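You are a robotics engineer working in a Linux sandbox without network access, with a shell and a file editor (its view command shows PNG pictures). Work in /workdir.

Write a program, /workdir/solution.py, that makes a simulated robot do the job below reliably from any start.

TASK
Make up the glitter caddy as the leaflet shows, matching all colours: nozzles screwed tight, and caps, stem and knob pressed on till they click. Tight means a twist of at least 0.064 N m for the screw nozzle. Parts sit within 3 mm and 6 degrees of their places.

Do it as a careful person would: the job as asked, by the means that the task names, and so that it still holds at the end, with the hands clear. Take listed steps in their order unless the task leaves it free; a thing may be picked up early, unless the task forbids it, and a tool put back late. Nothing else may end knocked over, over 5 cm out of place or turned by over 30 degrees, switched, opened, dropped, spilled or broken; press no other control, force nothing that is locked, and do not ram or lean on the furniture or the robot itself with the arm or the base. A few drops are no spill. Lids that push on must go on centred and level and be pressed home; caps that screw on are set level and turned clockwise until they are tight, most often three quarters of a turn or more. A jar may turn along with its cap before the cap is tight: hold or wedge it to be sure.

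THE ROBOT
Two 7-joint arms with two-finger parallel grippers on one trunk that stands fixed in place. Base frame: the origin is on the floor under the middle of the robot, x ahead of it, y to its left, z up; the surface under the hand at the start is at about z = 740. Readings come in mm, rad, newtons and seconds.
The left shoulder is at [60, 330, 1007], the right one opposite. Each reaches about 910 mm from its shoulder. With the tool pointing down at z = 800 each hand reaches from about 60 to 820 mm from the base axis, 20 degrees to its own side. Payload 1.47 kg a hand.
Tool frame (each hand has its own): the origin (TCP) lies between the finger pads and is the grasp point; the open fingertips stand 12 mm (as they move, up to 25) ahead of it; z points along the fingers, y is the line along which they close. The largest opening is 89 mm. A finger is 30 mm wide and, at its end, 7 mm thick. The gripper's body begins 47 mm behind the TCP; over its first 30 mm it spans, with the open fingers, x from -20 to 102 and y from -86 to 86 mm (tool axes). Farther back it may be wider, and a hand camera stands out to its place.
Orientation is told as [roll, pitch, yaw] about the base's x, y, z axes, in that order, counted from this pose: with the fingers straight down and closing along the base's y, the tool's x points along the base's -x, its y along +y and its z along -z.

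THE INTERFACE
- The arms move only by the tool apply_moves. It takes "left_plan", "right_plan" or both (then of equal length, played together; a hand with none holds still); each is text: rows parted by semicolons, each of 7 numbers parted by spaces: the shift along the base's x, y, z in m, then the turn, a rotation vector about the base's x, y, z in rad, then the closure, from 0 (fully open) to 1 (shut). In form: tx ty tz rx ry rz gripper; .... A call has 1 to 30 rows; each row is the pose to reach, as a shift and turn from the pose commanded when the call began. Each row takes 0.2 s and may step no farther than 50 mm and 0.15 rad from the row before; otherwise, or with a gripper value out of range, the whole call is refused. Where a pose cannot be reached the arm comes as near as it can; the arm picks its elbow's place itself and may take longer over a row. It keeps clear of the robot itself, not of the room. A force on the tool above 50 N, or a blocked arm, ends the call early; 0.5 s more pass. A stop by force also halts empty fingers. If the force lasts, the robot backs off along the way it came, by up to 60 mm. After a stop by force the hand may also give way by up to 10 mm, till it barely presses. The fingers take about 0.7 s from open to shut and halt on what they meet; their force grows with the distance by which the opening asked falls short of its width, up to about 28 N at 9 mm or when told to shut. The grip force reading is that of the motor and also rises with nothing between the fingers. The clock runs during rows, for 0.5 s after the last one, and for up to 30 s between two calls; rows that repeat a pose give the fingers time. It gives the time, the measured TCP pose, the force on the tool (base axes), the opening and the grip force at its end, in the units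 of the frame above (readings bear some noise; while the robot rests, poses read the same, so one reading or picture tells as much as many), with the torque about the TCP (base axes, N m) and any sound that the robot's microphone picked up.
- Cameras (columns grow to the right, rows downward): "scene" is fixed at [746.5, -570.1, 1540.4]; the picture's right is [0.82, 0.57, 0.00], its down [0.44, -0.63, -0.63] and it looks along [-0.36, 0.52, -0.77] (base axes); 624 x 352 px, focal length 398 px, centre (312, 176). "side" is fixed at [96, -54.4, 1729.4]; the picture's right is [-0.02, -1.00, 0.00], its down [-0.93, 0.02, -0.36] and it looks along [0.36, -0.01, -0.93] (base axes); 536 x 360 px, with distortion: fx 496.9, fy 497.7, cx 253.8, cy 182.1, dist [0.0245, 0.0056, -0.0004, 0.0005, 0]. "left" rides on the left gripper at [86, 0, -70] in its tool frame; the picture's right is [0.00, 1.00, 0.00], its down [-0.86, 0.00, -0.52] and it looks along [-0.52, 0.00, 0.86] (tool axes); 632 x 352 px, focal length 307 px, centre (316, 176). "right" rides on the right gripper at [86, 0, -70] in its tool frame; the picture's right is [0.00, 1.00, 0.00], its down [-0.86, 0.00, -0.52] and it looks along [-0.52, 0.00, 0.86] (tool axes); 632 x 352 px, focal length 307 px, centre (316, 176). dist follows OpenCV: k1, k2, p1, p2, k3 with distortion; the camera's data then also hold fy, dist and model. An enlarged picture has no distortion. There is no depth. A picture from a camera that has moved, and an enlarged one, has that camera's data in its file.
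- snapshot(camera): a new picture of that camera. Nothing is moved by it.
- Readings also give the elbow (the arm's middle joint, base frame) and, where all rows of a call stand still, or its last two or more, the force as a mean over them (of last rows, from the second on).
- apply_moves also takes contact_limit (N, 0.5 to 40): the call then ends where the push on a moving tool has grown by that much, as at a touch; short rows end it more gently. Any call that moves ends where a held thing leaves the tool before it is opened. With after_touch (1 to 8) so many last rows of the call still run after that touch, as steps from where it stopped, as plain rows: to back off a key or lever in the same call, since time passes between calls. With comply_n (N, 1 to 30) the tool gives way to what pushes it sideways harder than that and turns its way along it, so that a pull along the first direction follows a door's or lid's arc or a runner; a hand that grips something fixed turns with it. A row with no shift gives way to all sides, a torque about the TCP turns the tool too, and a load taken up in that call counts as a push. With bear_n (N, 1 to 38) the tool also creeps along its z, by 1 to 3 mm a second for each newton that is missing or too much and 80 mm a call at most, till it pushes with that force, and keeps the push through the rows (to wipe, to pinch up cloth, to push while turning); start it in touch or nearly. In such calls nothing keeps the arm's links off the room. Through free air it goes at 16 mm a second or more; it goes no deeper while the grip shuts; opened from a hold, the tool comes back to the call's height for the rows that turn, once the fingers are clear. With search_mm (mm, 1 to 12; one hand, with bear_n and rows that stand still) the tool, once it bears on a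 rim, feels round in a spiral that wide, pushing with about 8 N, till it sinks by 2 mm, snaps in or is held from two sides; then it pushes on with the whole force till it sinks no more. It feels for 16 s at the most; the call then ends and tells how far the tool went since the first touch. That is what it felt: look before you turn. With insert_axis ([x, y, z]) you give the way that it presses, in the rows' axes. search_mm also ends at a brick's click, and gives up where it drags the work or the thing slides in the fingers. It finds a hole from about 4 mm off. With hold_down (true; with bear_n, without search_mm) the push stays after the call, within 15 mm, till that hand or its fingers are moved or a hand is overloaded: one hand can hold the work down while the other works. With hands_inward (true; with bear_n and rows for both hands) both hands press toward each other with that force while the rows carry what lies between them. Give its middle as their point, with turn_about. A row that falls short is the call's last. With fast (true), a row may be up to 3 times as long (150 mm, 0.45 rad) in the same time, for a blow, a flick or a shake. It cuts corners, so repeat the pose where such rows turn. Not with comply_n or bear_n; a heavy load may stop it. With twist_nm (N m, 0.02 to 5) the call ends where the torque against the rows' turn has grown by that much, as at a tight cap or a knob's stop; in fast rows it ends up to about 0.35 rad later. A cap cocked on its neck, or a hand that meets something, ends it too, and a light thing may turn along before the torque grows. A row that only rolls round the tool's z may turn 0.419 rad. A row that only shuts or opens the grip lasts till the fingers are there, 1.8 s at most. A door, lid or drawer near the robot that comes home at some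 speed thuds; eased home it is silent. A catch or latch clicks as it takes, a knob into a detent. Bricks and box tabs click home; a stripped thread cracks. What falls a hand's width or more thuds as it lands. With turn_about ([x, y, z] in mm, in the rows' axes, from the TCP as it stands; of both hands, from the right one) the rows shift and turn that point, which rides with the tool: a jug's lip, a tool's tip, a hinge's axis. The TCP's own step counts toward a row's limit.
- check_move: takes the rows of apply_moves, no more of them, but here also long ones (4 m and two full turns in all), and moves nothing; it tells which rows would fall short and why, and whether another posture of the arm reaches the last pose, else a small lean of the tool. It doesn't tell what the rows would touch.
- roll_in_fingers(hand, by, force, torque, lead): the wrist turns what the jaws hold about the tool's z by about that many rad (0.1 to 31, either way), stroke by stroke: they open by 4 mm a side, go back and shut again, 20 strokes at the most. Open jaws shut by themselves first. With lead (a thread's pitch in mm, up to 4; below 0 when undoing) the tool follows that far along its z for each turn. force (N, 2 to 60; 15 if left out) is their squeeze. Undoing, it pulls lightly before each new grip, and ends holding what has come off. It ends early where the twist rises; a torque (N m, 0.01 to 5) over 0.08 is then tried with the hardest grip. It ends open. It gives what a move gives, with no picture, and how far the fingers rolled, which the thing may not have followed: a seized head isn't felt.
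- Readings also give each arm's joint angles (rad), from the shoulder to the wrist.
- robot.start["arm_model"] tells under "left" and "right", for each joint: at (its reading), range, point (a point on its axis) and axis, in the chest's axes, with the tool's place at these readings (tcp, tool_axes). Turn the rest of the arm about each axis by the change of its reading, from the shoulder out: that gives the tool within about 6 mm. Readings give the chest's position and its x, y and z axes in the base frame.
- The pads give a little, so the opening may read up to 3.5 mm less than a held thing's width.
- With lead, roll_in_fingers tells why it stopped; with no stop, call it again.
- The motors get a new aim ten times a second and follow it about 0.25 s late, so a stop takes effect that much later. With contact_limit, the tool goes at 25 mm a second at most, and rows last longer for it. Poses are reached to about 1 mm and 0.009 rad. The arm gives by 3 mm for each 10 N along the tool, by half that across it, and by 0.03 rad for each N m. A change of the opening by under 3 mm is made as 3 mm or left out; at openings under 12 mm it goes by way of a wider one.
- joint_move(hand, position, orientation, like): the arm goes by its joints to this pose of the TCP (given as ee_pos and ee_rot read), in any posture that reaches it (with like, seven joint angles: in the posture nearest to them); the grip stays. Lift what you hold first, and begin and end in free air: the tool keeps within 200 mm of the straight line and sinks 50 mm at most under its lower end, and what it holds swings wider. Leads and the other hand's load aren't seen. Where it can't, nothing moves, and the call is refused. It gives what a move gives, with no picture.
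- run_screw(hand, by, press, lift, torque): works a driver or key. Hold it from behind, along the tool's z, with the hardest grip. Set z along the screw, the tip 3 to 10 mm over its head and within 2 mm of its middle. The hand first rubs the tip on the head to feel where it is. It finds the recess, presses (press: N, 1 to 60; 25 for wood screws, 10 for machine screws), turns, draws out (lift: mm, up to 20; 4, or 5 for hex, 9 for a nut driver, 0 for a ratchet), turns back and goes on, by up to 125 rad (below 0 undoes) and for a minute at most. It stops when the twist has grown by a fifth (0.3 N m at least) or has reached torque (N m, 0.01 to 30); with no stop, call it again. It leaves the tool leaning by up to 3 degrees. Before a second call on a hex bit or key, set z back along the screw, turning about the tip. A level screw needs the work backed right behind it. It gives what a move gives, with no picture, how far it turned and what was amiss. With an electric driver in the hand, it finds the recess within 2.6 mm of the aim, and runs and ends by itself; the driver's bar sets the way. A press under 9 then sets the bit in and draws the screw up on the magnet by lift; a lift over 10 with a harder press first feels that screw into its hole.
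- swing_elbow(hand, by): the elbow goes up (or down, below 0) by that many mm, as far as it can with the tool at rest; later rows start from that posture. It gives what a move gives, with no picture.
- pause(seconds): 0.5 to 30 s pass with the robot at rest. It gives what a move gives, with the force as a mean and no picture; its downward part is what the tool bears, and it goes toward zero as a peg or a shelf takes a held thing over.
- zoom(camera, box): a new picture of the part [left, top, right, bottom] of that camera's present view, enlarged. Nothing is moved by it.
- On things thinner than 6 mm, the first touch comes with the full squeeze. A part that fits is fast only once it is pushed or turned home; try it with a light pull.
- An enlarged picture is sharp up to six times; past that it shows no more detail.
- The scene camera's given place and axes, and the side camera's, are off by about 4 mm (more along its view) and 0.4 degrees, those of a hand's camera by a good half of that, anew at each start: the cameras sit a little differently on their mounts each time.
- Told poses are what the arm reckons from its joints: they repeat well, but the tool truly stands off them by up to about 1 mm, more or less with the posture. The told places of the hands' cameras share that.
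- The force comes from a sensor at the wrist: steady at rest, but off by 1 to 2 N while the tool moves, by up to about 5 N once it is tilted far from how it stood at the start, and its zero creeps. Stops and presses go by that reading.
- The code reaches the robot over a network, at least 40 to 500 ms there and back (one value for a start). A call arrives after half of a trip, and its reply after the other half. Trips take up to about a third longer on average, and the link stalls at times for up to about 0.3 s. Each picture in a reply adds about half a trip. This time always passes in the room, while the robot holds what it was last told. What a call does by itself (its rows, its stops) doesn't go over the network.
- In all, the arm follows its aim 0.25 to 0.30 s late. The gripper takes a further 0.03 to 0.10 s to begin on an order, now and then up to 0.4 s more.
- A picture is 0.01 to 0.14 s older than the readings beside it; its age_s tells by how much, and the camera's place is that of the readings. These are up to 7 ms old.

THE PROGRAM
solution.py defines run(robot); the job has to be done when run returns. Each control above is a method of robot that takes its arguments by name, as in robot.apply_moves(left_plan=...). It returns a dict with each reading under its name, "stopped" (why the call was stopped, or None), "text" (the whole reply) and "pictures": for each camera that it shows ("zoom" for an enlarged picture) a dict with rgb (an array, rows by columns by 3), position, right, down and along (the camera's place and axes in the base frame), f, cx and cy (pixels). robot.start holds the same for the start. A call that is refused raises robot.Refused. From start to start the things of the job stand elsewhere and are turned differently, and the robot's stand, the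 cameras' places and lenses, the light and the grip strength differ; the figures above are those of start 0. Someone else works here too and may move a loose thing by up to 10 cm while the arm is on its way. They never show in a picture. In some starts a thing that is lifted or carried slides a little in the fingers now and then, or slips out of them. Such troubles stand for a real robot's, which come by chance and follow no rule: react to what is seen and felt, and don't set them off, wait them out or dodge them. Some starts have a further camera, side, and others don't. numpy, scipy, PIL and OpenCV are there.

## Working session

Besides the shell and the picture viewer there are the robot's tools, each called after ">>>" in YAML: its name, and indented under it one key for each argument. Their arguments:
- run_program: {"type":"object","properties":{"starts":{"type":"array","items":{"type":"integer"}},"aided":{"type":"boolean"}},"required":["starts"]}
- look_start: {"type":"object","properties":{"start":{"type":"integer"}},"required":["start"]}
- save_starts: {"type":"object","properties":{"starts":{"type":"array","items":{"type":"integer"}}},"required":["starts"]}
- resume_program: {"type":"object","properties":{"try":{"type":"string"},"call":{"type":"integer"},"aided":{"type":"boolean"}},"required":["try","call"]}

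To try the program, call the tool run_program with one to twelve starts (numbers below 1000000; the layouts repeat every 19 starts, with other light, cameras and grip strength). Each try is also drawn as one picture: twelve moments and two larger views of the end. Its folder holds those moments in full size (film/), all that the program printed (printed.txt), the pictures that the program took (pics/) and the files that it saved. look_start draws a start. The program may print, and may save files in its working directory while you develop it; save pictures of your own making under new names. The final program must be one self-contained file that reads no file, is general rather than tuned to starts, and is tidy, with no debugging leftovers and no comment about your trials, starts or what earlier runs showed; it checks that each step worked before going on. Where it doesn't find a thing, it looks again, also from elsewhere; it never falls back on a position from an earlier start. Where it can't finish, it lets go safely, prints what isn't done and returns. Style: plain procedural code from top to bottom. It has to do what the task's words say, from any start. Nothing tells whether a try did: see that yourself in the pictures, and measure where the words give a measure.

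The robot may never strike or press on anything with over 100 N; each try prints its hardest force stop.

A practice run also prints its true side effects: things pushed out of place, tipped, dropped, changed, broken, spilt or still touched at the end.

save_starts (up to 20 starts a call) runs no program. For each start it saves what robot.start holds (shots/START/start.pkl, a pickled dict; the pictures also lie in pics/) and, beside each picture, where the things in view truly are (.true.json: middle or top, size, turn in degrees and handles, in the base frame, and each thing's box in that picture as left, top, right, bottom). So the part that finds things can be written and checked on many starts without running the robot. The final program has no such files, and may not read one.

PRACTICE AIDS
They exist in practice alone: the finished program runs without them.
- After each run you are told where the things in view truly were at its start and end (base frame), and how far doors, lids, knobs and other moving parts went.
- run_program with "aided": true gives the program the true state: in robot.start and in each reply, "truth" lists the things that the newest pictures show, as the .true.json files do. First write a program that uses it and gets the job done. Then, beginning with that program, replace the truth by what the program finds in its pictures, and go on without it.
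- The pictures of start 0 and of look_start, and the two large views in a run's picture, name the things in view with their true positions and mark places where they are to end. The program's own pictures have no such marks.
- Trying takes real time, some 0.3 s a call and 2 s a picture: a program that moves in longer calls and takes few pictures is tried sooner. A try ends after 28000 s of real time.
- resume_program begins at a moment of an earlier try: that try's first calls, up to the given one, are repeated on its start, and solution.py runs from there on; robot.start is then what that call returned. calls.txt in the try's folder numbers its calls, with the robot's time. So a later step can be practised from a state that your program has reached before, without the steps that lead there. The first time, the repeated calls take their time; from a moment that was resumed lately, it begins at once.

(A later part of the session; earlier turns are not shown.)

```bash
cd /workdir && cat src/i_plan.py src/j_hand.py src/k_join.py src/l_run.py
```

```text
# ---------------------------------------------------------------- planning grips

def headroom(p, R, width):
    """How high the hand is above the ground, open for a part or shut on it."""
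    corners = np.vstack([hand_corners(p, R, width + spare) for spare in (0, SPARE)])
    return (corners[:, 2] - np.where(on_mat(corners, 2), MAT_Z, ground(corners))).min()


def tightness(p, R, width, balls):
    """The cost of having little room for the open hand."""
    room = clearance(p, R, width + SPARE, balls)
    return max(12 - room, 0) ** 2 / 50 if room > 1 else np.inf


def in_hand(thing, p, R):
    """A part in the tool frame, once the fingers have centred it and turned it square to them."""
    kind, axis = thing['kind'], R.T @ thing['axis']
    endwise = abs(axis[1]) > .7
    along = length_of(kind) / 2 if endwise else HOLD_LYING[kind]
    pivot = R.T @ (thing['base'] + along * thing['axis'] - p) * [1, 0, 1]
    axis = unit(axis * ([0, 1, 0] if endwise else [1, 0, 1]))
    return dict(thing, base=pivot - along * axis, axis=axis, stood=standing(thing),
                width=length_of(kind) - 1.5 if endwise else WIDTH[kind])


def bite(held):
    """How many mm of a held part's barrel lie between the pads."""
    shape = SHAPES[held['kind']]
    heights = np.arange(.5, shape[-1, 0])
    points = held['base'] + heights[np.interp(heights, *shape.T) == shape[:, 1].max(), None] * held['axis']
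    return ((np.abs(points[:, 0]) < 13.5) & (points[:, 2] < fingertip(held['width']) - 2)).sum()


def grip_at(thing, R, shift):
    """The TCP for a grip with these tool axes, as deep as the ground allows; shifted along the fingers' width."""
    kind, width = thing['kind'], in_hand(thing, STILL, R)['width']
    back = unit(UP - R[:, 1] * R[2, 1])
    if standing(thing):
        point = thing['base'] + HOLD_STANDING[kind] * UP
    else:
        along = HOLD_LYING[kind] if width == WIDTH[kind] else length_of(kind) / 2
        point = thing['base'] + along * thing['axis'] - back * WIDTH[kind] / 2
    p = point - R @ [-15 * np.clip(az_tilt(R)[1] / 50, -1, 1), 0, fingertip(width)] + shift * np.cross(R[:, 1], back)
    return p + back * max(1.5 - headroom(p, R, width), 0) / back[2]


def laid(held, spot, az):
    """The tool pose that lays a held part flat on a spot or stands it there, the part's pose, and how far it drops."""
    x, _, z = held['axis']
    R = frame(az, np.degrees(np.arctan2(x, -z) if held['stood'] else np.arctan2(z * np.sign(x), abs(x))))
    part = resting(held, spot, UP if held['stood'] else R @ held['axis'])
    p = part['base'] - R @ held['base']
    drop = max(.5 - headroom(p, R, held['width']), 0)
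    return p + drop * UP, R, part, drop


def levelled(thing):
    """A part that stands, or lies flat on even ground, with its pose made exact; else None."""
    if standing(thing):
        return thing
    outline = balls_of(thing['kind'], thing['base'], thing['axis'])[:, None, :3] + circle(STILL, 7, UP, 8)
    if abs(thing['axis'][2]) < .18 and np.ptp(ground(outline)) == 0:
        return resting(thing, middle_of(thing), heading(bearing(thing['axis'])))


def approaches(thing, to_fit):
    """Tool axes and shifts to grip a part with, each with its cost.

    To set a lying part upright afterwards, the hand must lean far over toward its top.
    """
    along, long = bearing(thing['axis']), length_of(thing['kind']) > 50
    if standing(thing):
        return [(abs(tilt) / 30, frame(az, tilt), 0) for az in range(0, 360, 15) for tilt in (0, 15, -15, 30, -28)]
    if to_fit:
        return [(rank / 3, frame(along + 180, tilt), 0) for rank, tilt in enumerate(SLANTS[thing['kind']])]
    yaws = [(0, 0, 0), (.5, 0, 20), (.5, 0, -20)] if long else [(0, 0, 0), (.6, 22, 0), (.6, -22, 0)]
    if not long:
        yaws += [(1.2 + 3 * abs(thing['axis'][2]) + abs(shift) / 10, 90, shift) for shift in (0, 6, -6)]
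    return [(cost + abs(tilt) / 50 + abs(roll) / 25,
             turn(heading(along + yaw) * np.radians(roll)) @ frame(along + yaw + flip, tilt), shift)
            for cost, yaw, shift in yaws for flip in (0, 180) for tilt in (0, 12, -12, 24, -24, 36)
            for roll in (0, 12, -12, 24, -24)]


def grips(thing, to_fit):
    """Ways to grip a part, as (cost, p, R). After mishaps, chance has a say in the costs."""
    balls, found = obstacles([thing]), []
    for cost, R, shift in approaches(thing, to_fit):
        p = grip_at(thing, R, shift)
        held = in_hand(thing, p, R)
        if bite(held) >= 4:
            cost += max(8 - bite(held), 0) / 4 + tightness(p, R, held['width'], balls)
            cost += 0 if to_fit else laid(held, W['mat'], 0)[3] / 3
            found.append((cost + W['chance'].uniform(0, .7) * W['mishaps'], p, R))
    return found


def placings(held, base):
    """Ways to bring a held part upright to a place in the caddy, as (cost, p, R)."""
    tilt = np.degrees(np.arctan2(held['axis'][0], -held['axis'][2]))
    balls = obstacles([t for t in W['fitted'].values() if norm((t['base'] - base)[:2]) < 20])
    poses = [(base - R @ held['base'], R) for R in (frame(az, tilt) for az in range(0, 360, 10))]
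    return [(tightness(p, R, held['width'], balls), p, R) for p, R in poses]


def strain_over(hand, point):
    return strain(hand, point, frame(outward(hand, point)))


def fitters(thing):
    """The hands that reach a part's place in the caddy about as well as any."""
    top = seat(thing['kind'], thing['colour']) + UP * (length_of(thing['kind']) + 20)
    strains = [strain_over(hand, top) for hand in HANDS]
    return [hand for hand, value in zip(HANDS, strains) if value <= min(strains) + 1]


def staging(hand):
    """Where to put down what a hand holds so that it can be gripped well: the tool's pose and the part's."""
    held, here, balls = W['held'][hand], pose(hand)[0], obstacles()
    spots = (W['mat'] + square(300, 25)).reshape(-1, 3)
    spots = spots[on_mat(spots, -25 - length_of(held['kind']) / 2)]
    costs = (np.linalg.norm(spots - here, axis=1) + np.linalg.norm(spots[:, :2] - W['caddy'][:2], axis=1) / 2) / 300
    best, hands = (np.inf,), fitters(held)
    for cost, spot in zip(np.sort(costs), spots[np.argsort(costs)]):
        if cost > best[0] or gap(np.r_[spot + 10 * UP, length_of(held['kind']) / 2][None], balls) < 25:
            continue
        for az in ALL_ROUND:
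            p, R, part, _ = laid(held, spot, az)
            total = cost + tightness(p, R, held['width'], balls)
            if total < best[0]:
                total += strain(hand, p, R)
            if total < best[0] and held['stood']:
                total += min(5, *(strain_over(other, spot + 50 * UP) for other in hands))
            elif total < best[0]:
                total += (cheapest(grips(part, True), hands) or [5])[0]
            if total < best[0]:
                best = (total, p, R, part)
    if best[0] == np.inf:
        raise Trouble('there is no room to put a part down')
    return best[1:]
# ---------------------------------------------------------------- picking up and putting down

def height(hand):
    return pose(hand)[0][2]


def feel_down(hand, z, step, limit=3.):
    """Go down to a height; whether something was met on the way."""
    return bool(nudge(hand, UP * (z - height(hand)), step, contact_limit=limit))


def holds(hand, width):
    return abs(reading(hand, 'width') - width) < 2


def let_go(hand, rise=40.):
    set_fingers(hand, reading(hand, 'width') + SPARE)
    W['held'][hand] = None
    nudge(hand, rise * UP, 15)


def still_there(view, thing):
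    """Whether a picture shows a part just where it is thought to be."""
    if thing['kind'] == 'stem' and standing(thing):
        return True
    views = [at_scale(close_up(view, thing), middle_of(thing), 2)]
    shift = climb(lambda xy: agreement(views, dict(thing, base=thing['base'] + [*xy, 0])), [0, 0], 2 * np.eye(2), 1)[0]
    return support(views, thing)[1] > .1 and norm(shift) < 4


def pick_up(hand, thing, p, R):
    width, balls = in_hand(thing, p, R)['width'], balls_of(thing['kind'], thing['base'], thing['axis'])
    hover = p + UP * max((balls[:, 2] + balls[:, 3]).max() + 8 - hand_corners(p, R, width)[:, 2].min(), 25)
    travel(hand, hover, R, width + SPARE, 2)
    if not still_there(picture_of(hand, middle_of(thing), .7 * ZOOM[thing['kind']]), thing):
        raise Trouble(f'the {name_of(thing)} has moved')
    home_in(hand, hover, R)
    feel_down(hand, p[2], 3)
    if height(hand) > p[2] + 3:
        raise Trouble(f'something is in the way of the {name_of(thing)}')
    set_fingers(hand, 0)
    if not holds(hand, width):
        let_go(hand)
        W['doubts'].append(thing)
        raise Trouble(f'the fingers missed the {name_of(thing)}')
    W['held'][hand] = in_hand(thing, *pose(hand))
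    forget(thing)
    if nudge(hand, 25 * UP, 9) or not holds(hand, width):
        remember(thing)
        raise Trouble(f'the {name_of(thing)} did not come along')


def put_down(hand):
    p, R, part = staging(hand)
    travel(hand, p + 18 * UP, R, settle=1)
    feel_down(hand, p[2] - 6, 2, 2)
    let_go(hand)
    remember({key: part[key] for key in ('kind', 'colour', 'base', 'axis')})


def fetch(kind, colour):
    """Pick a part up so that it can be set upright, laying it down again first if need be. Gives the hand."""
    for tries in range(4):
        thing = locate(kind, colour)
        level = levelled(thing)
        if level:
            remember(level)
            thing = level
        plan = level and cheapest(grips(thing, True), fitters(thing))
        if plan and (plan[0] < 2.5 + tries + W['mishaps'] or standing(thing)):
            check_caddy(plan[1])
            pick_up(plan[1], thing, *plan[2:])
            return plan[1]
        plan = cheapest(grips(thing, False))
        if not plan:
            raise Trouble(f'the {colour} {kind} cannot be reached')
        pick_up(plan[1], thing, *plan[2:])
        put_down(plan[1])
    raise Trouble(f'the {colour} {kind} will not lie well')
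# ---------------------------------------------------------------- putting together

def spiral(step, rings):
    """Points of a hexagonal grid round nought, the nearest first."""
    points = [step * (i * heading(0) + j * heading(60)) for i in range(-rings, rings + 1) for j in range(-rings, rings + 1)
              if abs(i + j) <= rings]
    return sorted(points, key=lambda point: (round(norm(point), 1), bearing(point)))


def set_on(hand):
    """Lower the held part onto its place; where it lands on a rim, lift it and try next to that."""
    held = W['held'][hand]
    kind, colour = held['kind'], held['colour']
    base = seat(kind, colour) + PROUD[kind] * UP
    plan = cheapest(placings(held, base), [hand])
    if not plan:
        raise Trouble(f'there is no room to fit the {name_of(held)}')
    p, R = plan[2:]
    travel(hand, p + UP * (ENTRY[kind] + 14), R, settle=2)
    for offset in spiral(*SEARCH[kind]):
        home_in(hand, p + offset + UP * (ENTRY[kind] + 4), R)
        met = feel_down(hand, p[2] - 4, 1.5)
        if met and height(hand) > p[2] + 3:
            met = feel_down(hand, p[2] - 4, 1, 4)
        if not holds(hand, held['width']) or not met:
            raise Trouble(f'the {name_of(held)} met nothing at its place')
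        if height(hand) < p[2] + 3:
            W['fitted'][kind, colour] = dict(kind=kind, colour=colour, base=base, axis=UP)
            return
        nudge(hand, UP * (p[2] + ENTRY[kind] + 5 - height(hand)))
    raise Trouble(f'the {name_of(held)} does not go on')


def push_home(hand):
    """Push down, harder and harder, till a click is heard; then ease off. Whether it clicked."""
    way = -UP - .35 * heading(outward(hand, pose(hand)[0]))      # under load the arm gives outward
    clicks, gone = W['clicks'], 0
    while W['clicks'] == clicks and gone < 32 and reading(hand, 'contact_force')[2] < 45.5:
        step = 2.5 if reading(hand, 'contact_force')[2] < 36 else 1
        gone += step
        if nudge(hand, way * step):
            return W['clicks'] > clicks
    nudge(hand, -way * gone)
    return W['clicks'] > clicks


def press_on(kind, colour):
    """Press on a part's top with the shut fingers till it clicks."""
    def touching():
        return seat(kind, colour) + UP * (length_of(kind) + fingertip(0))

    balls = obstacles([t for t in W['fitted'].values() if t['colour'] == colour or colour not in CUPS])
    plan = cheapest([(max(8 - clearance(touching(), frame(az), 0, balls), 0), touching(), frame(az)) for az in ALL_ROUND])
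    if not plan:
        raise Trouble(f'the {colour} {kind} cannot be pressed')
    _, hand, _, R = plan
    check_caddy(hand)
    travel(hand, touching() + 22 * UP, R, 0, 1)
    met = feel_down(hand, touching()[2] - 4, 1.5)
    proud = height(hand) - touching()[2]
    if not met:
        del W['fitted'][kind, colour]
        raise Trouble(f'the {colour} {kind} is not on its place')
    clicked = push_home(hand)
    nudge(hand, 30 * UP)
    if not clicked:
        raise Trouble(f'the {colour} {kind} did not click')


def wedge(hand, force):
    """Lean the gripped bottle over till it jams in its cup."""
    away = heading(outward(hand, pose(hand)[0]))
    for _ in range(9):
        row = (.3 * away, np.cross(UP, away) * np.radians(.8), 0)
        play(hand, [row] * 3, bear_n=BEAR, turn_about=[0, 0, 768 - height(hand)])
        if -reading(hand, 'contact_force') @ away > force:
            break


def stroke(hand, p, R, side_force):
    """Grip the nozzle and turn it clockwise once; then let go and turn back.

    Gives the angle turned, how far the nozzle sank, and whether the twist ended the turn.
    """
    home_in(hand, p, R)
    set_fingers(hand, 0)
    if not holds(hand, WIDTH['nozzle']):
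        return None
    play(hand, [(STILL, STILL, 0)] * 3, bear_n=BEAR)
    if side_force:
        wedge(hand, side_force)
    steps = [.04] * 8 + [.08] * 11 if side_force else [.15, .3] + [.405] * 11
    top, axis = height(hand), pose(hand)[1][:, 2] if side_force else -UP
    stopped = play(hand, [(STILL, axis * angle, 0) for angle in np.cumsum(steps)],
                   bear_n=BEAR, twist_nm=TIGHT if side_force else .06)
    sunk, az = top - height(hand), az_tilt(pose(hand)[1])[0]
    angle = np.radians((az_tilt(R)[0] - az + 30) % 360 - 30)
    eased = UP * .6 * max(reading(hand, 'contact_force')[2], 0)
    follow(hand, [(np.r_[p[:2], height(hand)] + eased, frame(az))], 0, WIDTH['nozzle'] + 10)
    count = int(abs(angle) / .41) + 1
    play(hand, [(STILL, UP * angle * k / count, W['opening'][hand]) for k in range(1, count + 1)])
    return angle, sunk, 'torque' in str(stopped)


def screw_tight(colour):
    """Run a nozzle down its thread. The bottle turns along before it is tight, so the last turn is made with it wedged."""
    nozzle = W['fitted']['nozzle', colour]
    plan = cheapest([(0, nozzle['base'] + 27.5 * UP, frame(outward(hand, nozzle['base']))) for hand in HANDS])
    if not plan:
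        raise Trouble(f'the {colour} nozzle cannot be reached')
    hand = plan[1]
    check_caddy(hand)
    R = frame(outward(hand, nozzle['base']) + 142)
    travel(hand, nozzle['base'] + 65 * UP, R, WIDTH['nozzle'] + SPARE, 1)
    if feel_down(hand, nozzle['base'][2] + 27.5, 3):
        raise Trouble(f'something is in the way of the {colour} nozzle')
    side_force, wedged = 0, 0
    for _ in range(30):
        result = stroke(hand, nozzle['base'] + 27.5 * UP, R, side_force)
        if not result:
            del W['fitted']['nozzle', colour]
            raise Trouble(f'the {colour} nozzle is not on its bottle')
        angle, sunk, stopped = result
        run_down = sunk > .6 * angle * PITCH
        nozzle['base'][2] = max(nozzle['base'][2] - angle * PITCH * run_down, SEAT_Z['nozzle'])
        if stopped and nozzle['base'][2] > SEAT_Z['nozzle'] + 6:
            raise Trouble(f'the {colour} nozzle sits askew')
        if stopped and side_force:
            nozzle['base'][2] = SEAT_Z['nozzle']
            return nudge(hand, 45 * UP, 15)
        wedged += side_force > 0
        side_force = 0 if side_force or (run_down and not stopped) else min(7 + 2 * wedged, 12)
    raise Trouble(f'the {colour} nozzle does not get tight')
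# ---------------------------------------------------------------- the job

def free_hands():
    """After a mishap: rise, and put down whatever is still held."""
    for hand in HANDS:
        held = W['held'][hand]
        if not W['parked'][hand]:
            if held and reading(hand, 'width') < WIDTH[held['kind']] / 2:
                W['held'][hand] = held = None
            if not held and W['opening'][hand] < 1 and reading(hand, 'width') > 3:
                set_fingers(hand, reading(hand, 'width') + SPARE)
            nudge(hand, 35 * UP, 12)
            if held:
                put_down(hand)


def fit(kind, colour):
    """One step of the leaflet, taken up again from where it stands after any mishap."""
    for attempt in range(8):
        try:
            W['mishaps'] = attempt
            if attempt:
                free_hands()
            if (kind, colour) not in W['fitted']:
                hand = fetch(kind, colour)
                W['clicks'] = 0
                set_on(hand)
                if kind in ('stem', 'knob') and not W['clicks']:
                    push_home(hand)
                let_go(hand, 55)
            if kind == 'nozzle':
                screw_tight(colour)
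            elif kind != 'bottle' and not W['clicks']:
                press_on(kind, colour)
            W['fitted'][kind, colour]['base'] = seat(kind, colour)
            return
        except Trouble as trouble:
            print(f'{trouble}; trying again')
    raise Lost(f'the {colour} {kind} could not be fitted')


def run(robot):
    begin(robot)
    to_do = list(PARTS)
    try:
        get_bearings()
        survey()
        while to_do:
            fit(*to_do[0])
            to_do.pop(0)
    except (Trouble, Lost) as trouble:
        print(f'giving up: {trouble}')
    try:
        free_hands()
        for hand in HANDS:
            park(hand)
    except Trouble as trouble:
        print(f'the hands could not be parked: {trouble}')
    print('not done: ' + ', '.join(f'{colour} {kind}' for kind, colour in to_do) if to_do else 'the caddy is made up')
```

```bash
cd /workdir && cat src/d_cam.py src/e_caddy.py src/h_look.py
```

```text
# ---------------------------------------------------------------- cameras

def camera(picture, hand=None):
    """A picture with its camera's place, its axes as columns and its lens, as they are told."""
    axes = Rotation.from_matrix(np.column_stack([picture[key] for key in ('right', 'down', 'along')])).as_matrix()
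    return dict(rgb=picture['rgb'], hand=hand, place=np.array(picture['position'], float), axes=axes,
                f=float(picture['f']), centre=np.array([picture['cx'], picture['cy']]) - .5)


def corrected(view, mount):
    """The same with the camera shifted, turned and scaled on its mount."""
    return dict(view, place=view['place'] + view['axes'] @ mount[:3], axes=view['axes'] @ turn(mount[3:6]),
                f=view['f'] * (1 + mount[6]))


def project(view, points):
    local = (points - view['place']) @ view['axes']
    return view['centre'] + view['f'] * local[..., :2] / np.maximum(local[..., 2:], 1)


def ray(view, pixels):
    flat = (np.asarray(pixels, float) - view['centre']) / view['f']
    return flat @ view['axes'][:, :2].T + view['axes'][:, 2]


def at_height(view, pixels, z):
    rays = ray(view, pixels)
    return view['place'] + rays * (z - view['place'][2]) / np.minimum(rays[..., 2:], -1e-3)


def sample(image, pixels, outside=0):
    pixels = np.asarray(pixels, np.float32)
    flat = pixels.reshape(-1, pixels.shape[-2], 2)
    values = cv2.remap(image, flat, None, cv2.INTER_LINEAR, borderValue=[outside] * 3)
    return values.reshape(pixels.shape[:-1] + image.shape[2:])


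def log_rgb(view, blur):
    return np.log(cv2.GaussianBlur(view['rgb'].astype(np.float32), (0, 0), blur) + 4)


def find_mat(views):
    """The middle of the mat: its border parts a redder inside from the yellower wood."""
    xs, ys = np.arange(50, 950, 2.), np.arange(-650, 750, 2.)
    plane = np.stack([*np.meshgrid(xs, ys, indexing='ij'), np.full((len(xs), len(ys)), MAT_Z - 1)], -1)
    score = np.zeros(plane.shape[:2])
    for view in views:
        redness = sample(log_rgb(view, .8) @ np.float32([1, -2, 1]), project(view, plane), np.nan)
        for axis in (0, 1):
            step = np.nan_to_num(np.roll(redness, 2, axis) - np.roll(redness, -2, axis))
            step = np.clip(step, -.12, .12) * (np.abs(step) < .4)
            length, half = int(MAT_HALF[1 - axis]), int(MAT_HALF[axis] / 2)
            step = cv2.blur(step, (1, length) if axis else (length, 1), borderType=cv2.BORDER_CONSTANT) * length
            score += np.roll(step, -half, axis) - np.roll(step, half, axis)
    score[:100], score[-100:], score[:, :180], score[:, -180:] = 0, 0, 0, 0
    best = np.unravel_index(score.argmax(), score.shape)
    return np.r_[plane[best][:2], MAT_Z], score[best]


def board_axes(yaw):
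    """Along the leaflet's foot, up its face, and out of its face."""
    slope = heading(yaw) * np.sin(np.radians(BOARD_LEAN)) + UP * np.cos(np.radians(BOARD_LEAN))
    return np.column_stack([heading(yaw - 90), slope, np.cross(heading(yaw - 90), slope)])


def find_board(views):
    """The leaflet behind the mat: its border parts white paper from the wood."""
    border = [(x, 0, 0, 1) for x in np.linspace(-195, 195, 40)]
    border += [(side * BOARD_HALF, y, -side, 0) for side in (-1, 1) for y in np.linspace(10, 200, 20)]
    border = np.array(border)
    feet = np.stack(np.meshgrid(np.arange(180, 250, 2.), np.arange(-120, 121, 4.), TABLE_Z + 2 - MAT_Z), -1)
    feet = W['mat'] + feet.reshape(-1, 1, 3)
    whiteness = [log_rgb(view, .7) @ np.float32([-1, 0, 1]) for view in views]
    found = []
    for yaw in np.arange(-10, 10.1, 1):
        axes, score = board_axes(yaw), 0
        for view, white in zip(views, whiteness):
            inner, outer = (sample(white, project(view, feet + (border[:, :2] + k * border[:, 2:]) @ axes.T[:2]), np.nan)
                            for k in (3, -3))
            score += np.clip(np.nan_to_num(inner - outer), -.3, .3).sum(1)
        found.append((score.max(), feet[score.argmax(), 0], axes))
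    return max(found, key=lambda item: item[0])[1:]


def picture_of(hand, point, zoom):
    """An enlarged picture round a point, by a hand's camera."""
    p, R = pose(hand)
    local = R.T @ (point - p) - LENS
    half = np.array([316., 176.])
    middle = half + 307 * np.array([local[1], local @ np.cross(SIGHT, [0, 1, 0])]) / max(local @ SIGHT, 1)
    middle = np.clip(middle, half / zoom, 2 * half - half / zoom)
    box = np.r_[middle - half / zoom, middle + half / zoom].tolist()
    view = camera(call('zoom', camera=hand, box=box)['pictures']['zoom'], hand)
    part = W['held'][hand]
    view.update(tool=(p, R), opening=float(reading(hand, 'width')),
                load=pieces_of(part['kind'], p + R @ part['base'], R @ part['axis'], 4) if part else [])
    return corrected(view, W['mount'][hand])


def viewpoints(point, distance, azimuths, tilts, dislike):
    """Poses from which a point can be seen, each with its cost; the earlier tilts are preferred."""
    balls, found = obstacles(), []
    for rank, tilt in enumerate(tilts):
        for az in azimuths:
            p, R = aim(point, az, distance, tilt)
            if clearance(p, R, 89, balls) > 12:
                found.append((.3 * rank + (dislike(R @ SIGHT) if dislike else 0), p, R))
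    return found

# ---------------------------------------------------------------- colours and outlines

def pixel_grid(view):
    return np.stack(np.meshgrid(*map(np.arange, view['rgb'].shape[1::-1])), -1)


def on_mat(points, margin=0.):
    return (np.abs(points[..., :2] - W['mat'][:2]) < MAT_HALF + margin).all(-1)


def hues(view):
    """For each pixel, log(red / green) and log(blue / green), counted from those of the mat."""
    logs = log_rgb(view, 1.)
    ratios = logs[..., ::2] - logs[..., 1:2]
    if view['hand'] not in W['tint']:
        W['tint'][view['hand']] = np.median(ratios[on_mat(at_height(view, pixel_grid(view), MAT_Z))], axis=0)
    return ratios - W['tint'][view['hand']]


def likeness(view):
    """For each colour, a picture that runs from -1 (surely not it) to 1; 'any' stands for all of them."""
    if 'likeness' in view:
        return view['likeness']
    a, b = cv2.split(hues(view))
    a = np.where(view['rgb'][..., 0] > 244, np.maximum(a, -.1 - .45 * b), a)
    pale = .83 * b - .55 * a
    around = cv2.medianBlur(np.clip(pale[::4, ::4] * 400 + 100, 0, 255).astype(np.uint8), 41)
    around = (cv2.resize(around, pale.shape[::-1]).astype(np.float32) - 100) / 400
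    pale -= np.clip(around + .09, .15, .23)
    some = np.max([.95 * a + .3 * b - .15, .3 * a + .95 * b - .14, -.93 * a - .37 * b - .18,
                   np.minimum(-b - 1.3 * a - .26, -b - .14), -b - .5, pale], axis=0)
    hue, depth = np.degrees(np.arctan2(b - .19, a + .23)), np.hypot(b - .19, a + .23)
    light = view['rgb'].max(2) / np.median(view['rgb'].max(2))
    maps = {'any': some / .05, 'white': np.min([pale / .04, (.2 - depth) / .04, (light - .55) / .25], axis=0)}
    for colour, (middle, spread, least, most) in HUES.items():
        maps[colour] = np.min([some / .05, (spread - np.abs(wrap(hue - middle))) / 5,
                               (depth - least) / .06, (most - depth) / .06], axis=0)
    maps['wood'] = np.minimum((-a - b - .07) / .03, -some / .05)
    view['likeness'] = {name: np.clip(values, -1, 1).astype(np.float32) for name, values in maps.items()}
    return view['likeness']


def circle(centre, radius, axis=UP, count=32):
    angles = np.arange(count)[:, None] * 2 * np.pi / count
    first, second = across(axis)
    return centre + radius * (np.cos(angles) * first + np.sin(angles) * second)


def pieces_of(kind, base, axis, grown=0.):
    """Sets of points whose convex hulls make up a part."""
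    shape = SHAPES[kind]
    rings = base + shape[:, :1, None] * axis + (shape[:, 1:, None] + grown) * circle(STILL, 1, axis)
    rings[0] -= grown * axis
    rings[-1] += grown * axis
    steps = np.flatnonzero(np.diff(shape[:, 0]) == 0) + 1
    return [piece.reshape(-1, 3) for piece in np.split(rings, steps)]


def paint(view, pieces, window=None):
    """The share of each pixel that some convex bodies cover."""
    left, top, right, bottom = window or (0, 0, *view['rgb'].shape[1::-1])
    canvas = np.zeros((3 * (bottom - top), 3 * (right - left)), np.uint8)
    for points in pieces:
        pixels = 3 * np.clip(project(view, points) - (left, top), -2000, 2000) + 1
        cv2.fillConvexPoly(canvas, cv2.convexHull((pixels * 8).round().astype(np.int32)), 255, cv2.LINE_8, 3)
    return cv2.resize(canvas, (right - left, bottom - top), interpolation=cv2.INTER_AREA) / np.float32(255)


def finger_pieces(view):
    p, R = view['tool']
    corners = hand_corners(p, R, view['opening']).reshape(2, -1, 8, 3)[:, :3].reshape(-1, 8, 3)
    return [box + 2 * unit(box - box.mean(0)) for box in corners]


def covered(view, things):
    """The pixels behind the fingers or some things."""
    pieces = finger_pieces(view) + view['load']
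    for thing in things:
        pieces += pieces_of(thing['kind'], thing['base'], thing['axis'], 1.5)
    return paint(view, pieces) > 0


# ---------------------------------------------------------------- the caddy

def cup(colour, caddy=None):
    """The middle of a cup's floor; the caddy is given by x, y and the bearing of its red cup."""
    x, y, yaw = W['caddy'] if caddy is None else caddy
    return np.array([x, y, FLOOR_Z]) + RING_R * heading(yaw + 60 * CUPS.index(colour))


def seat(kind, colour, caddy=None):
    """Where the base of a part belongs."""
    caddy = W['caddy'] if caddy is None else caddy
    return np.r_[cup(colour, caddy)[:2] if colour in CUPS else caddy[:2], SEAT_Z[kind]]


def put_caddy(caddy):
    W['caddy'] = np.array(caddy, float)
    for thing in W['fitted'].values():
        thing['base'] = np.r_[seat(thing['kind'], thing['colour'])[:2], thing['base'][2]]


def rough_caddy(view):
    """The caddy's pose that best explains the coloured rings in a picture, and how well (up to 1)."""
    plane = at_height(view, (316, 176), RIM_Z) + square(220, 2)
    radii = np.hypot(*np.mgrid[-18:19:2, -18:19:2])
    ring = ((radii > BORE_R) & (radii < CUP_R)).astype(np.float32)
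    fills = {colour: cv2.filter2D(sample(np.maximum(likeness(view)[colour], 0), project(view, plane)), -1, ring / ring.sum())
             for colour in CUPS if colour != 'white'}
    found = []
    for yaw in range(0, 360, 3):
        score = sum(np.roll(fill, -(cup(colour, (0, 0, yaw))[:2] / 2).round().astype(int), (0, 1))
                    for colour, fill in fills.items()) / len(fills)
        found.append((score.max(), (*plane[np.unravel_index(score.argmax(), score.shape)][:2], yaw)))
    return max(found)[::-1]


def caddy_rings(caddy):
    """Points on the edges of the cups' rims and of the hub, and the way that the edges run."""
    rings = [(cup(colour, caddy) + UP * (RIM_Z - FLOOR_Z), radius) for colour in CUPS for radius in (CUP_R, BORE_R)]
    rings += [(np.r_[caddy[:2], HUB_Z], radius) for radius in (HUB_R, HOLE_R)]
    return np.vstack([circle(*ring) for ring in rings]), np.tile(np.cross(UP, circle(STILL, 1)), (len(rings), 1))


def edges_near(view, points, tangents, reach, hidden):
    """The edges next to some points in a picture: where they are, their normals and their weights."""
    pixels = project(view, points)
    along = unit(project(view, points + .1 * tangents) - pixels)
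    normals, steps = along[:, ::-1] * [1, -1], np.arange(-reach, reach + .1, .5)
    lines = pixels[:, None] + normals[:, None] * steps[:, None]
    image = np.sqrt(view['rgb'] / np.float32(255))
    profiles = sum(sample(image, lines + k * along[:, None]) for k in (-1, 0, 1)) / 3
    slopes = np.linalg.norm(gaussian_filter1d(profiles, 1.5, axis=1, order=1, mode='nearest'), axis=2)
    peak = np.argmax((slopes * np.exp(-.5 * (steps / reach) ** 2))[:, 1:-1], axis=1) + 1
    before, top, after = (slopes[np.arange(len(peak)), peak + k] for k in (-1, 0, 1))
    offsets = steps[peak] + np.clip((before - after) / np.minimum(before - 2 * top + after, -1e-9), -2, 2) / 4
    free = sample(hidden.astype(np.float32), lines + along[:, None], 1).max(1) == 0
    return pixels + normals * offsets[:, None], normals, np.minimum(top / .012, 1) * free


def misfit(view, points, edges):
    found, normals, weights = edges
    return ((project(view, points) - found) * normals).sum(1) * weights


def sharpness(view, points, tangents, shifts, hidden):
    """For some shifts of the points, how well they lie on edges."""
    pixels = project(view, points + shifts[:, None])
    normals = unit(project(view, points + .1 * tangents) - project(view, points))[:, ::-1] * [1, -1]
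    image = cv2.GaussianBlur(np.sqrt(view['rgb'] / np.float32(255)), (0, 0), 1)
    slopes = np.linalg.norm(sample(image, pixels + normals) - sample(image, pixels - normals), axis=2)
    return (np.minimum(slopes, .15) * (sample(hidden.astype(np.float32), pixels, 1) == 0)).mean(1)


def square(reach, step):
    steps = np.arange(-reach, reach + .01, step)
    return np.stack(np.meshgrid(steps, steps, 0., indexing='ij'), -1)[:, :, 0]


def cup_pieces(colour, caddy):
    """Convex bodies that make up a cup and what stands in it."""
    floor = cup(colour, caddy)
    pieces = [np.vstack([circle(np.r_[floor[:2], z], CUP_R) for z in (FLOOR_Z, RIM_Z)])]
    for thing in W['fitted'].values():
        if thing['colour'] == colour:
            pieces += pieces_of(thing['kind'], np.r_[floor[:2], thing['base'][2]], UP)
    return pieces


def fit_caddy(view):
    """The caddy's pose in a picture, first by its colours and then by its edges; and those edges."""
    caddy, score = rough_caddy(view)
    if score < .4:
        raise Trouble('the caddy is not in the picture')
    sight, free = view['place'] - np.r_[caddy[:2], RIM_Z], ~covered(view, [])
    windows = {colour: window_of(view, cup(colour, caddy) + 45 * UP, 40) for colour in CUPS if colour != 'white'}
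    seen = {colour: cut(closed(view, likeness(view)[colour], 3) * free, window) for colour, window in windows.items()}

    def coloured(x):
        return sum((paint(view, [piece + x[3] * sight for piece in cup_pieces(colour, x[:3])], window) * seen[colour]).sum()
                   for colour, window in windows.items())

    x = climb(coloured, [*caddy, 0], np.diag([1, 1, 1, .02]), 2)[0]
    caddy, lift, scale = x[:3] + x[3] * sight * [1, 1, 0], x[3] * sight[2], view['f'] / norm(sight)
    hidden = covered(view, [dict(thing, base=seat(*key, caddy)) for key, thing in W['fitted'].items()])
    for reach in (1.5, 1.3, 1.3):
        points, tangents = caddy_rings(caddy)
        edges = edges_near(view, points + lift * UP, tangents, reach * scale, hidden)
        fit = least_squares(lambda x: misfit(view, caddy_rings(x[:3])[0] + x[3] * UP, edges),
                            np.r_[caddy, lift], loss='cauchy', f_scale=.2 * reach * scale)
        caddy, lift = fit.x[:3], fit.x[3]
    strong = edges[2] > .3
    global DBG; DBG = x, np.r_[x[:3] + x[3] * sight * [1, 1, 0], x[3] * sight[2]], fit.x, strong.sum(), (np.abs(fit.fun[strong]) < .3 * scale).mean()
    return caddy, edges


def solve_mount(fits):
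    """How a camera sits on its hand, from (picture, caddy, edges); also how far the pictures then disagree."""
    def residuals(x):
        points, slack = caddy_rings(x[7:10])[0], x[10:].reshape(-1, 3)
        seen = [misfit(corrected(view, x[:7]), points + off, edges) for (view, _, edges), off in zip(fits, slack)]
        return np.concatenate(seen + [x[:3] / 2, x[3:6] / .004, x[6:7] / .01, slack.ravel() / .4])

    x = least_squares(residuals, np.r_[np.zeros(7), fits[0][1], np.zeros(3 * len(fits))], x_scale='jac').x
    return x[:7], x[7:10], x[10:].reshape(-1, 3)
# ---------------------------------------------------------------- looking

ALL_ROUND = np.arange(0, 360, 30)


def look(point, distance, zoom, hands=HANDS, azimuths=ALL_ROUND, tilts=(31, 15, 0, -15), dislike=None):
    """A picture of a point, from the best place that a hand can get to."""
    options = viewpoints(point, distance, azimuths, tilts, dislike)
    for _ in range(3):
        best = cheapest(options, hands)
        if not best:
            break
        _, hand, p, R = best
        try:
            travel(hand, p, R, settle=2)
            return picture_of(hand, point, zoom)
        except Trouble as trouble:
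            print(f'could not get to a viewpoint: {trouble}')
            options = [option for option in options if option[1] is not p]
    raise Trouble('there is no place to look from')


def overview(shift=0., azimuths=(0, 180)):
    """Pictures that cover the mat and the table round it."""
    views = []
    for row, y in enumerate((270, 0, -270)):
        for x in (-165, 0, 165)[::(-1) ** row]:
            for distance, choices in ((430, azimuths), (360, ALL_ROUND)):
                try:
                    point = W['mat'] + [x + shift * np.sign(x), y + shift * np.sign(y), 0]
                    views.append(look(point, distance, distance / 215, HANDS, choices, (31, 20, 10, 0, -10)))
                    break
                except Trouble:
                    continue
    return views


def find_caddy(hand):
    """Find the caddy afresh, from high above."""
    for y in (0, 120, -120):
        caddy, score = rough_caddy(look(W['mat'] + [30, y, 0], 430, 1.6, [hand]))
        if score > .4:
            return put_caddy(caddy)
    raise Trouble('the caddy is not to be found')


def calibrate(hand):
    """Find how a camera sits on its hand, from pictures of the caddy from all sides."""
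    for _ in range(3):
        find_caddy(hand)
        centre, views = np.r_[W['caddy'][:2], RIM_Z], []
        for az, distance in ((-120, 240), (-60, 380), (0, 240), (60, 380), (120, 240)):
            try:
                view = look(centre, distance, distance / 150, [hand], outward(hand, centre) + az + np.array([0, -15, 15]))
                views.append((view, *fit_caddy(view)))
            except Trouble:
                continue
        if len(views) >= 4:
            mount, caddy, slack = solve_mount(views)
            if np.abs(slack).max() < 1.3:
                W['mount'][hand] = mount
                return put_caddy(caddy)
    raise Trouble(f'the {hand} camera cannot be calibrated')


def get_bearings():
    """Find the mat, the leaflet and the caddy, free the arms and calibrate their cameras."""
    pictures = W['robot'].start['pictures']
    views = [camera(pictures[name]) for name in ('left', 'right', 'scene')]
    W['mat'] = find_mat(views)[0]
    W['wall'], W['board'] = W['mat'][1] - WALL_GAP, find_board(views)
    here = pose('right')[0]
    by_joints('right', here, frame(0), posture('right', here, frame(0)))
    for hand in HANDS[::-1]:
        calibrate(hand)


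def check_caddy(hand):
    """Measure where the caddy stands now, as one hand sees it."""
    for attempt in range(4):
        centre = np.r_[W['caddy'][:2], RIM_Z]
        azimuths = outward(hand, centre) + (80, -80)[attempt % 2] + np.array([-30, 0, 30]) if attempt else ALL_ROUND
        try:
            return put_caddy(fit_caddy(look(centre, 240, 1.6, [hand], azimuths))[0])
        except Trouble:
            find_caddy(hand)
    raise Trouble('the caddy cannot be made out')


def survey():
    """Find all loose parts afresh, each time from other places."""
    count = W['surveys']
    W['surveys'] += 1
    if count:
        check_caddy(HANDS[W['parked']['left']])
    views = overview((0, 40, -30, 110)[count % 4], ((0, 180), (90, -90), (45, -135))[count % 3])
    if not count:
        W['mat'], W['board'] = find_mat(views)[0], find_board(views)
    W['block'], W['things'] = find_block(views), []
    for kinds in (('bottle', 'knob'), ('nozzle',), ('cap',)):
        W['things'] += make_out(views, [dict(kind=kind, colour=colour) for kind, colour in PARTS
                                        if kind in kinds and (kind, colour) not in W['fitted']])
    if W['block'] is not None and ('stem', 'wood') not in W['fitted']:
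        W['things'].append(dict(kind='stem', colour='wood', base=W['block'] - 11 * UP, axis=UP))


def forget(thing):
    W['things'] = [other for other in W['things'] if name_of(other) != name_of(thing)]


def remember(thing):
    forget(thing)
    W['things'].append(thing)


def close_up(view, thing):
    """A picture in which the other parts are left out of account."""
    others = [other for other in W['things'] if other is not thing and norm(other['base'] - thing['base']) < 150]
    return dict(view, load=[piece for t in others for piece in pieces_of(t['kind'], t['base'], t['axis'], 1)])


def inspect(thing):
    """A part's pose from two close pictures, one from its side and one from above; None if it is not there."""
    upright_stem = thing['kind'] == 'stem' and standing(thing)
    point, balls = middle_of(thing) + 35 * UP * upright_stem, obstacles([thing])

    def hidden(sight):
        return 2 * (gap(np.c_[point - np.arange(20, 200, 15)[:, None] * sight, np.full(12, 10)], balls) < 0)

    side = look(point, 200, ZOOM[thing['kind']], tilts=(0, -15, 15),
                dislike=lambda sight: hidden(sight) + abs(sight[:2] @ thing['axis'][:2]))
    above = look(point, 200, ZOOM[thing['kind']],
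                 dislike=lambda sight: hidden(sight) if angle_between(sight, side['axes'][:, 2]) > 22 else np.inf)
    views = [close_up(view, thing) for view in (side, above)]
    if not upright_stem:
        return refit(views, thing)
    block = find_block(views[1:])
    return by_rings(views, thing) if block is not None and norm(block - W['block']) < 6 else None


def locate(kind, colour):
    """A loose part's pose as it is now. If it is not where it was, the whole table is searched."""
    for attempt in range(5):
        if attempt:
            survey()
        for thing in [t for t in W['things'] if (t['kind'], t['colour']) == (kind, colour)]:
            found = inspect(thing)
            if found:
                remember(found)
                return found
            W['doubts'].append(thing)
    raise Lost(f'the {colour} {kind} is not to be found')
```

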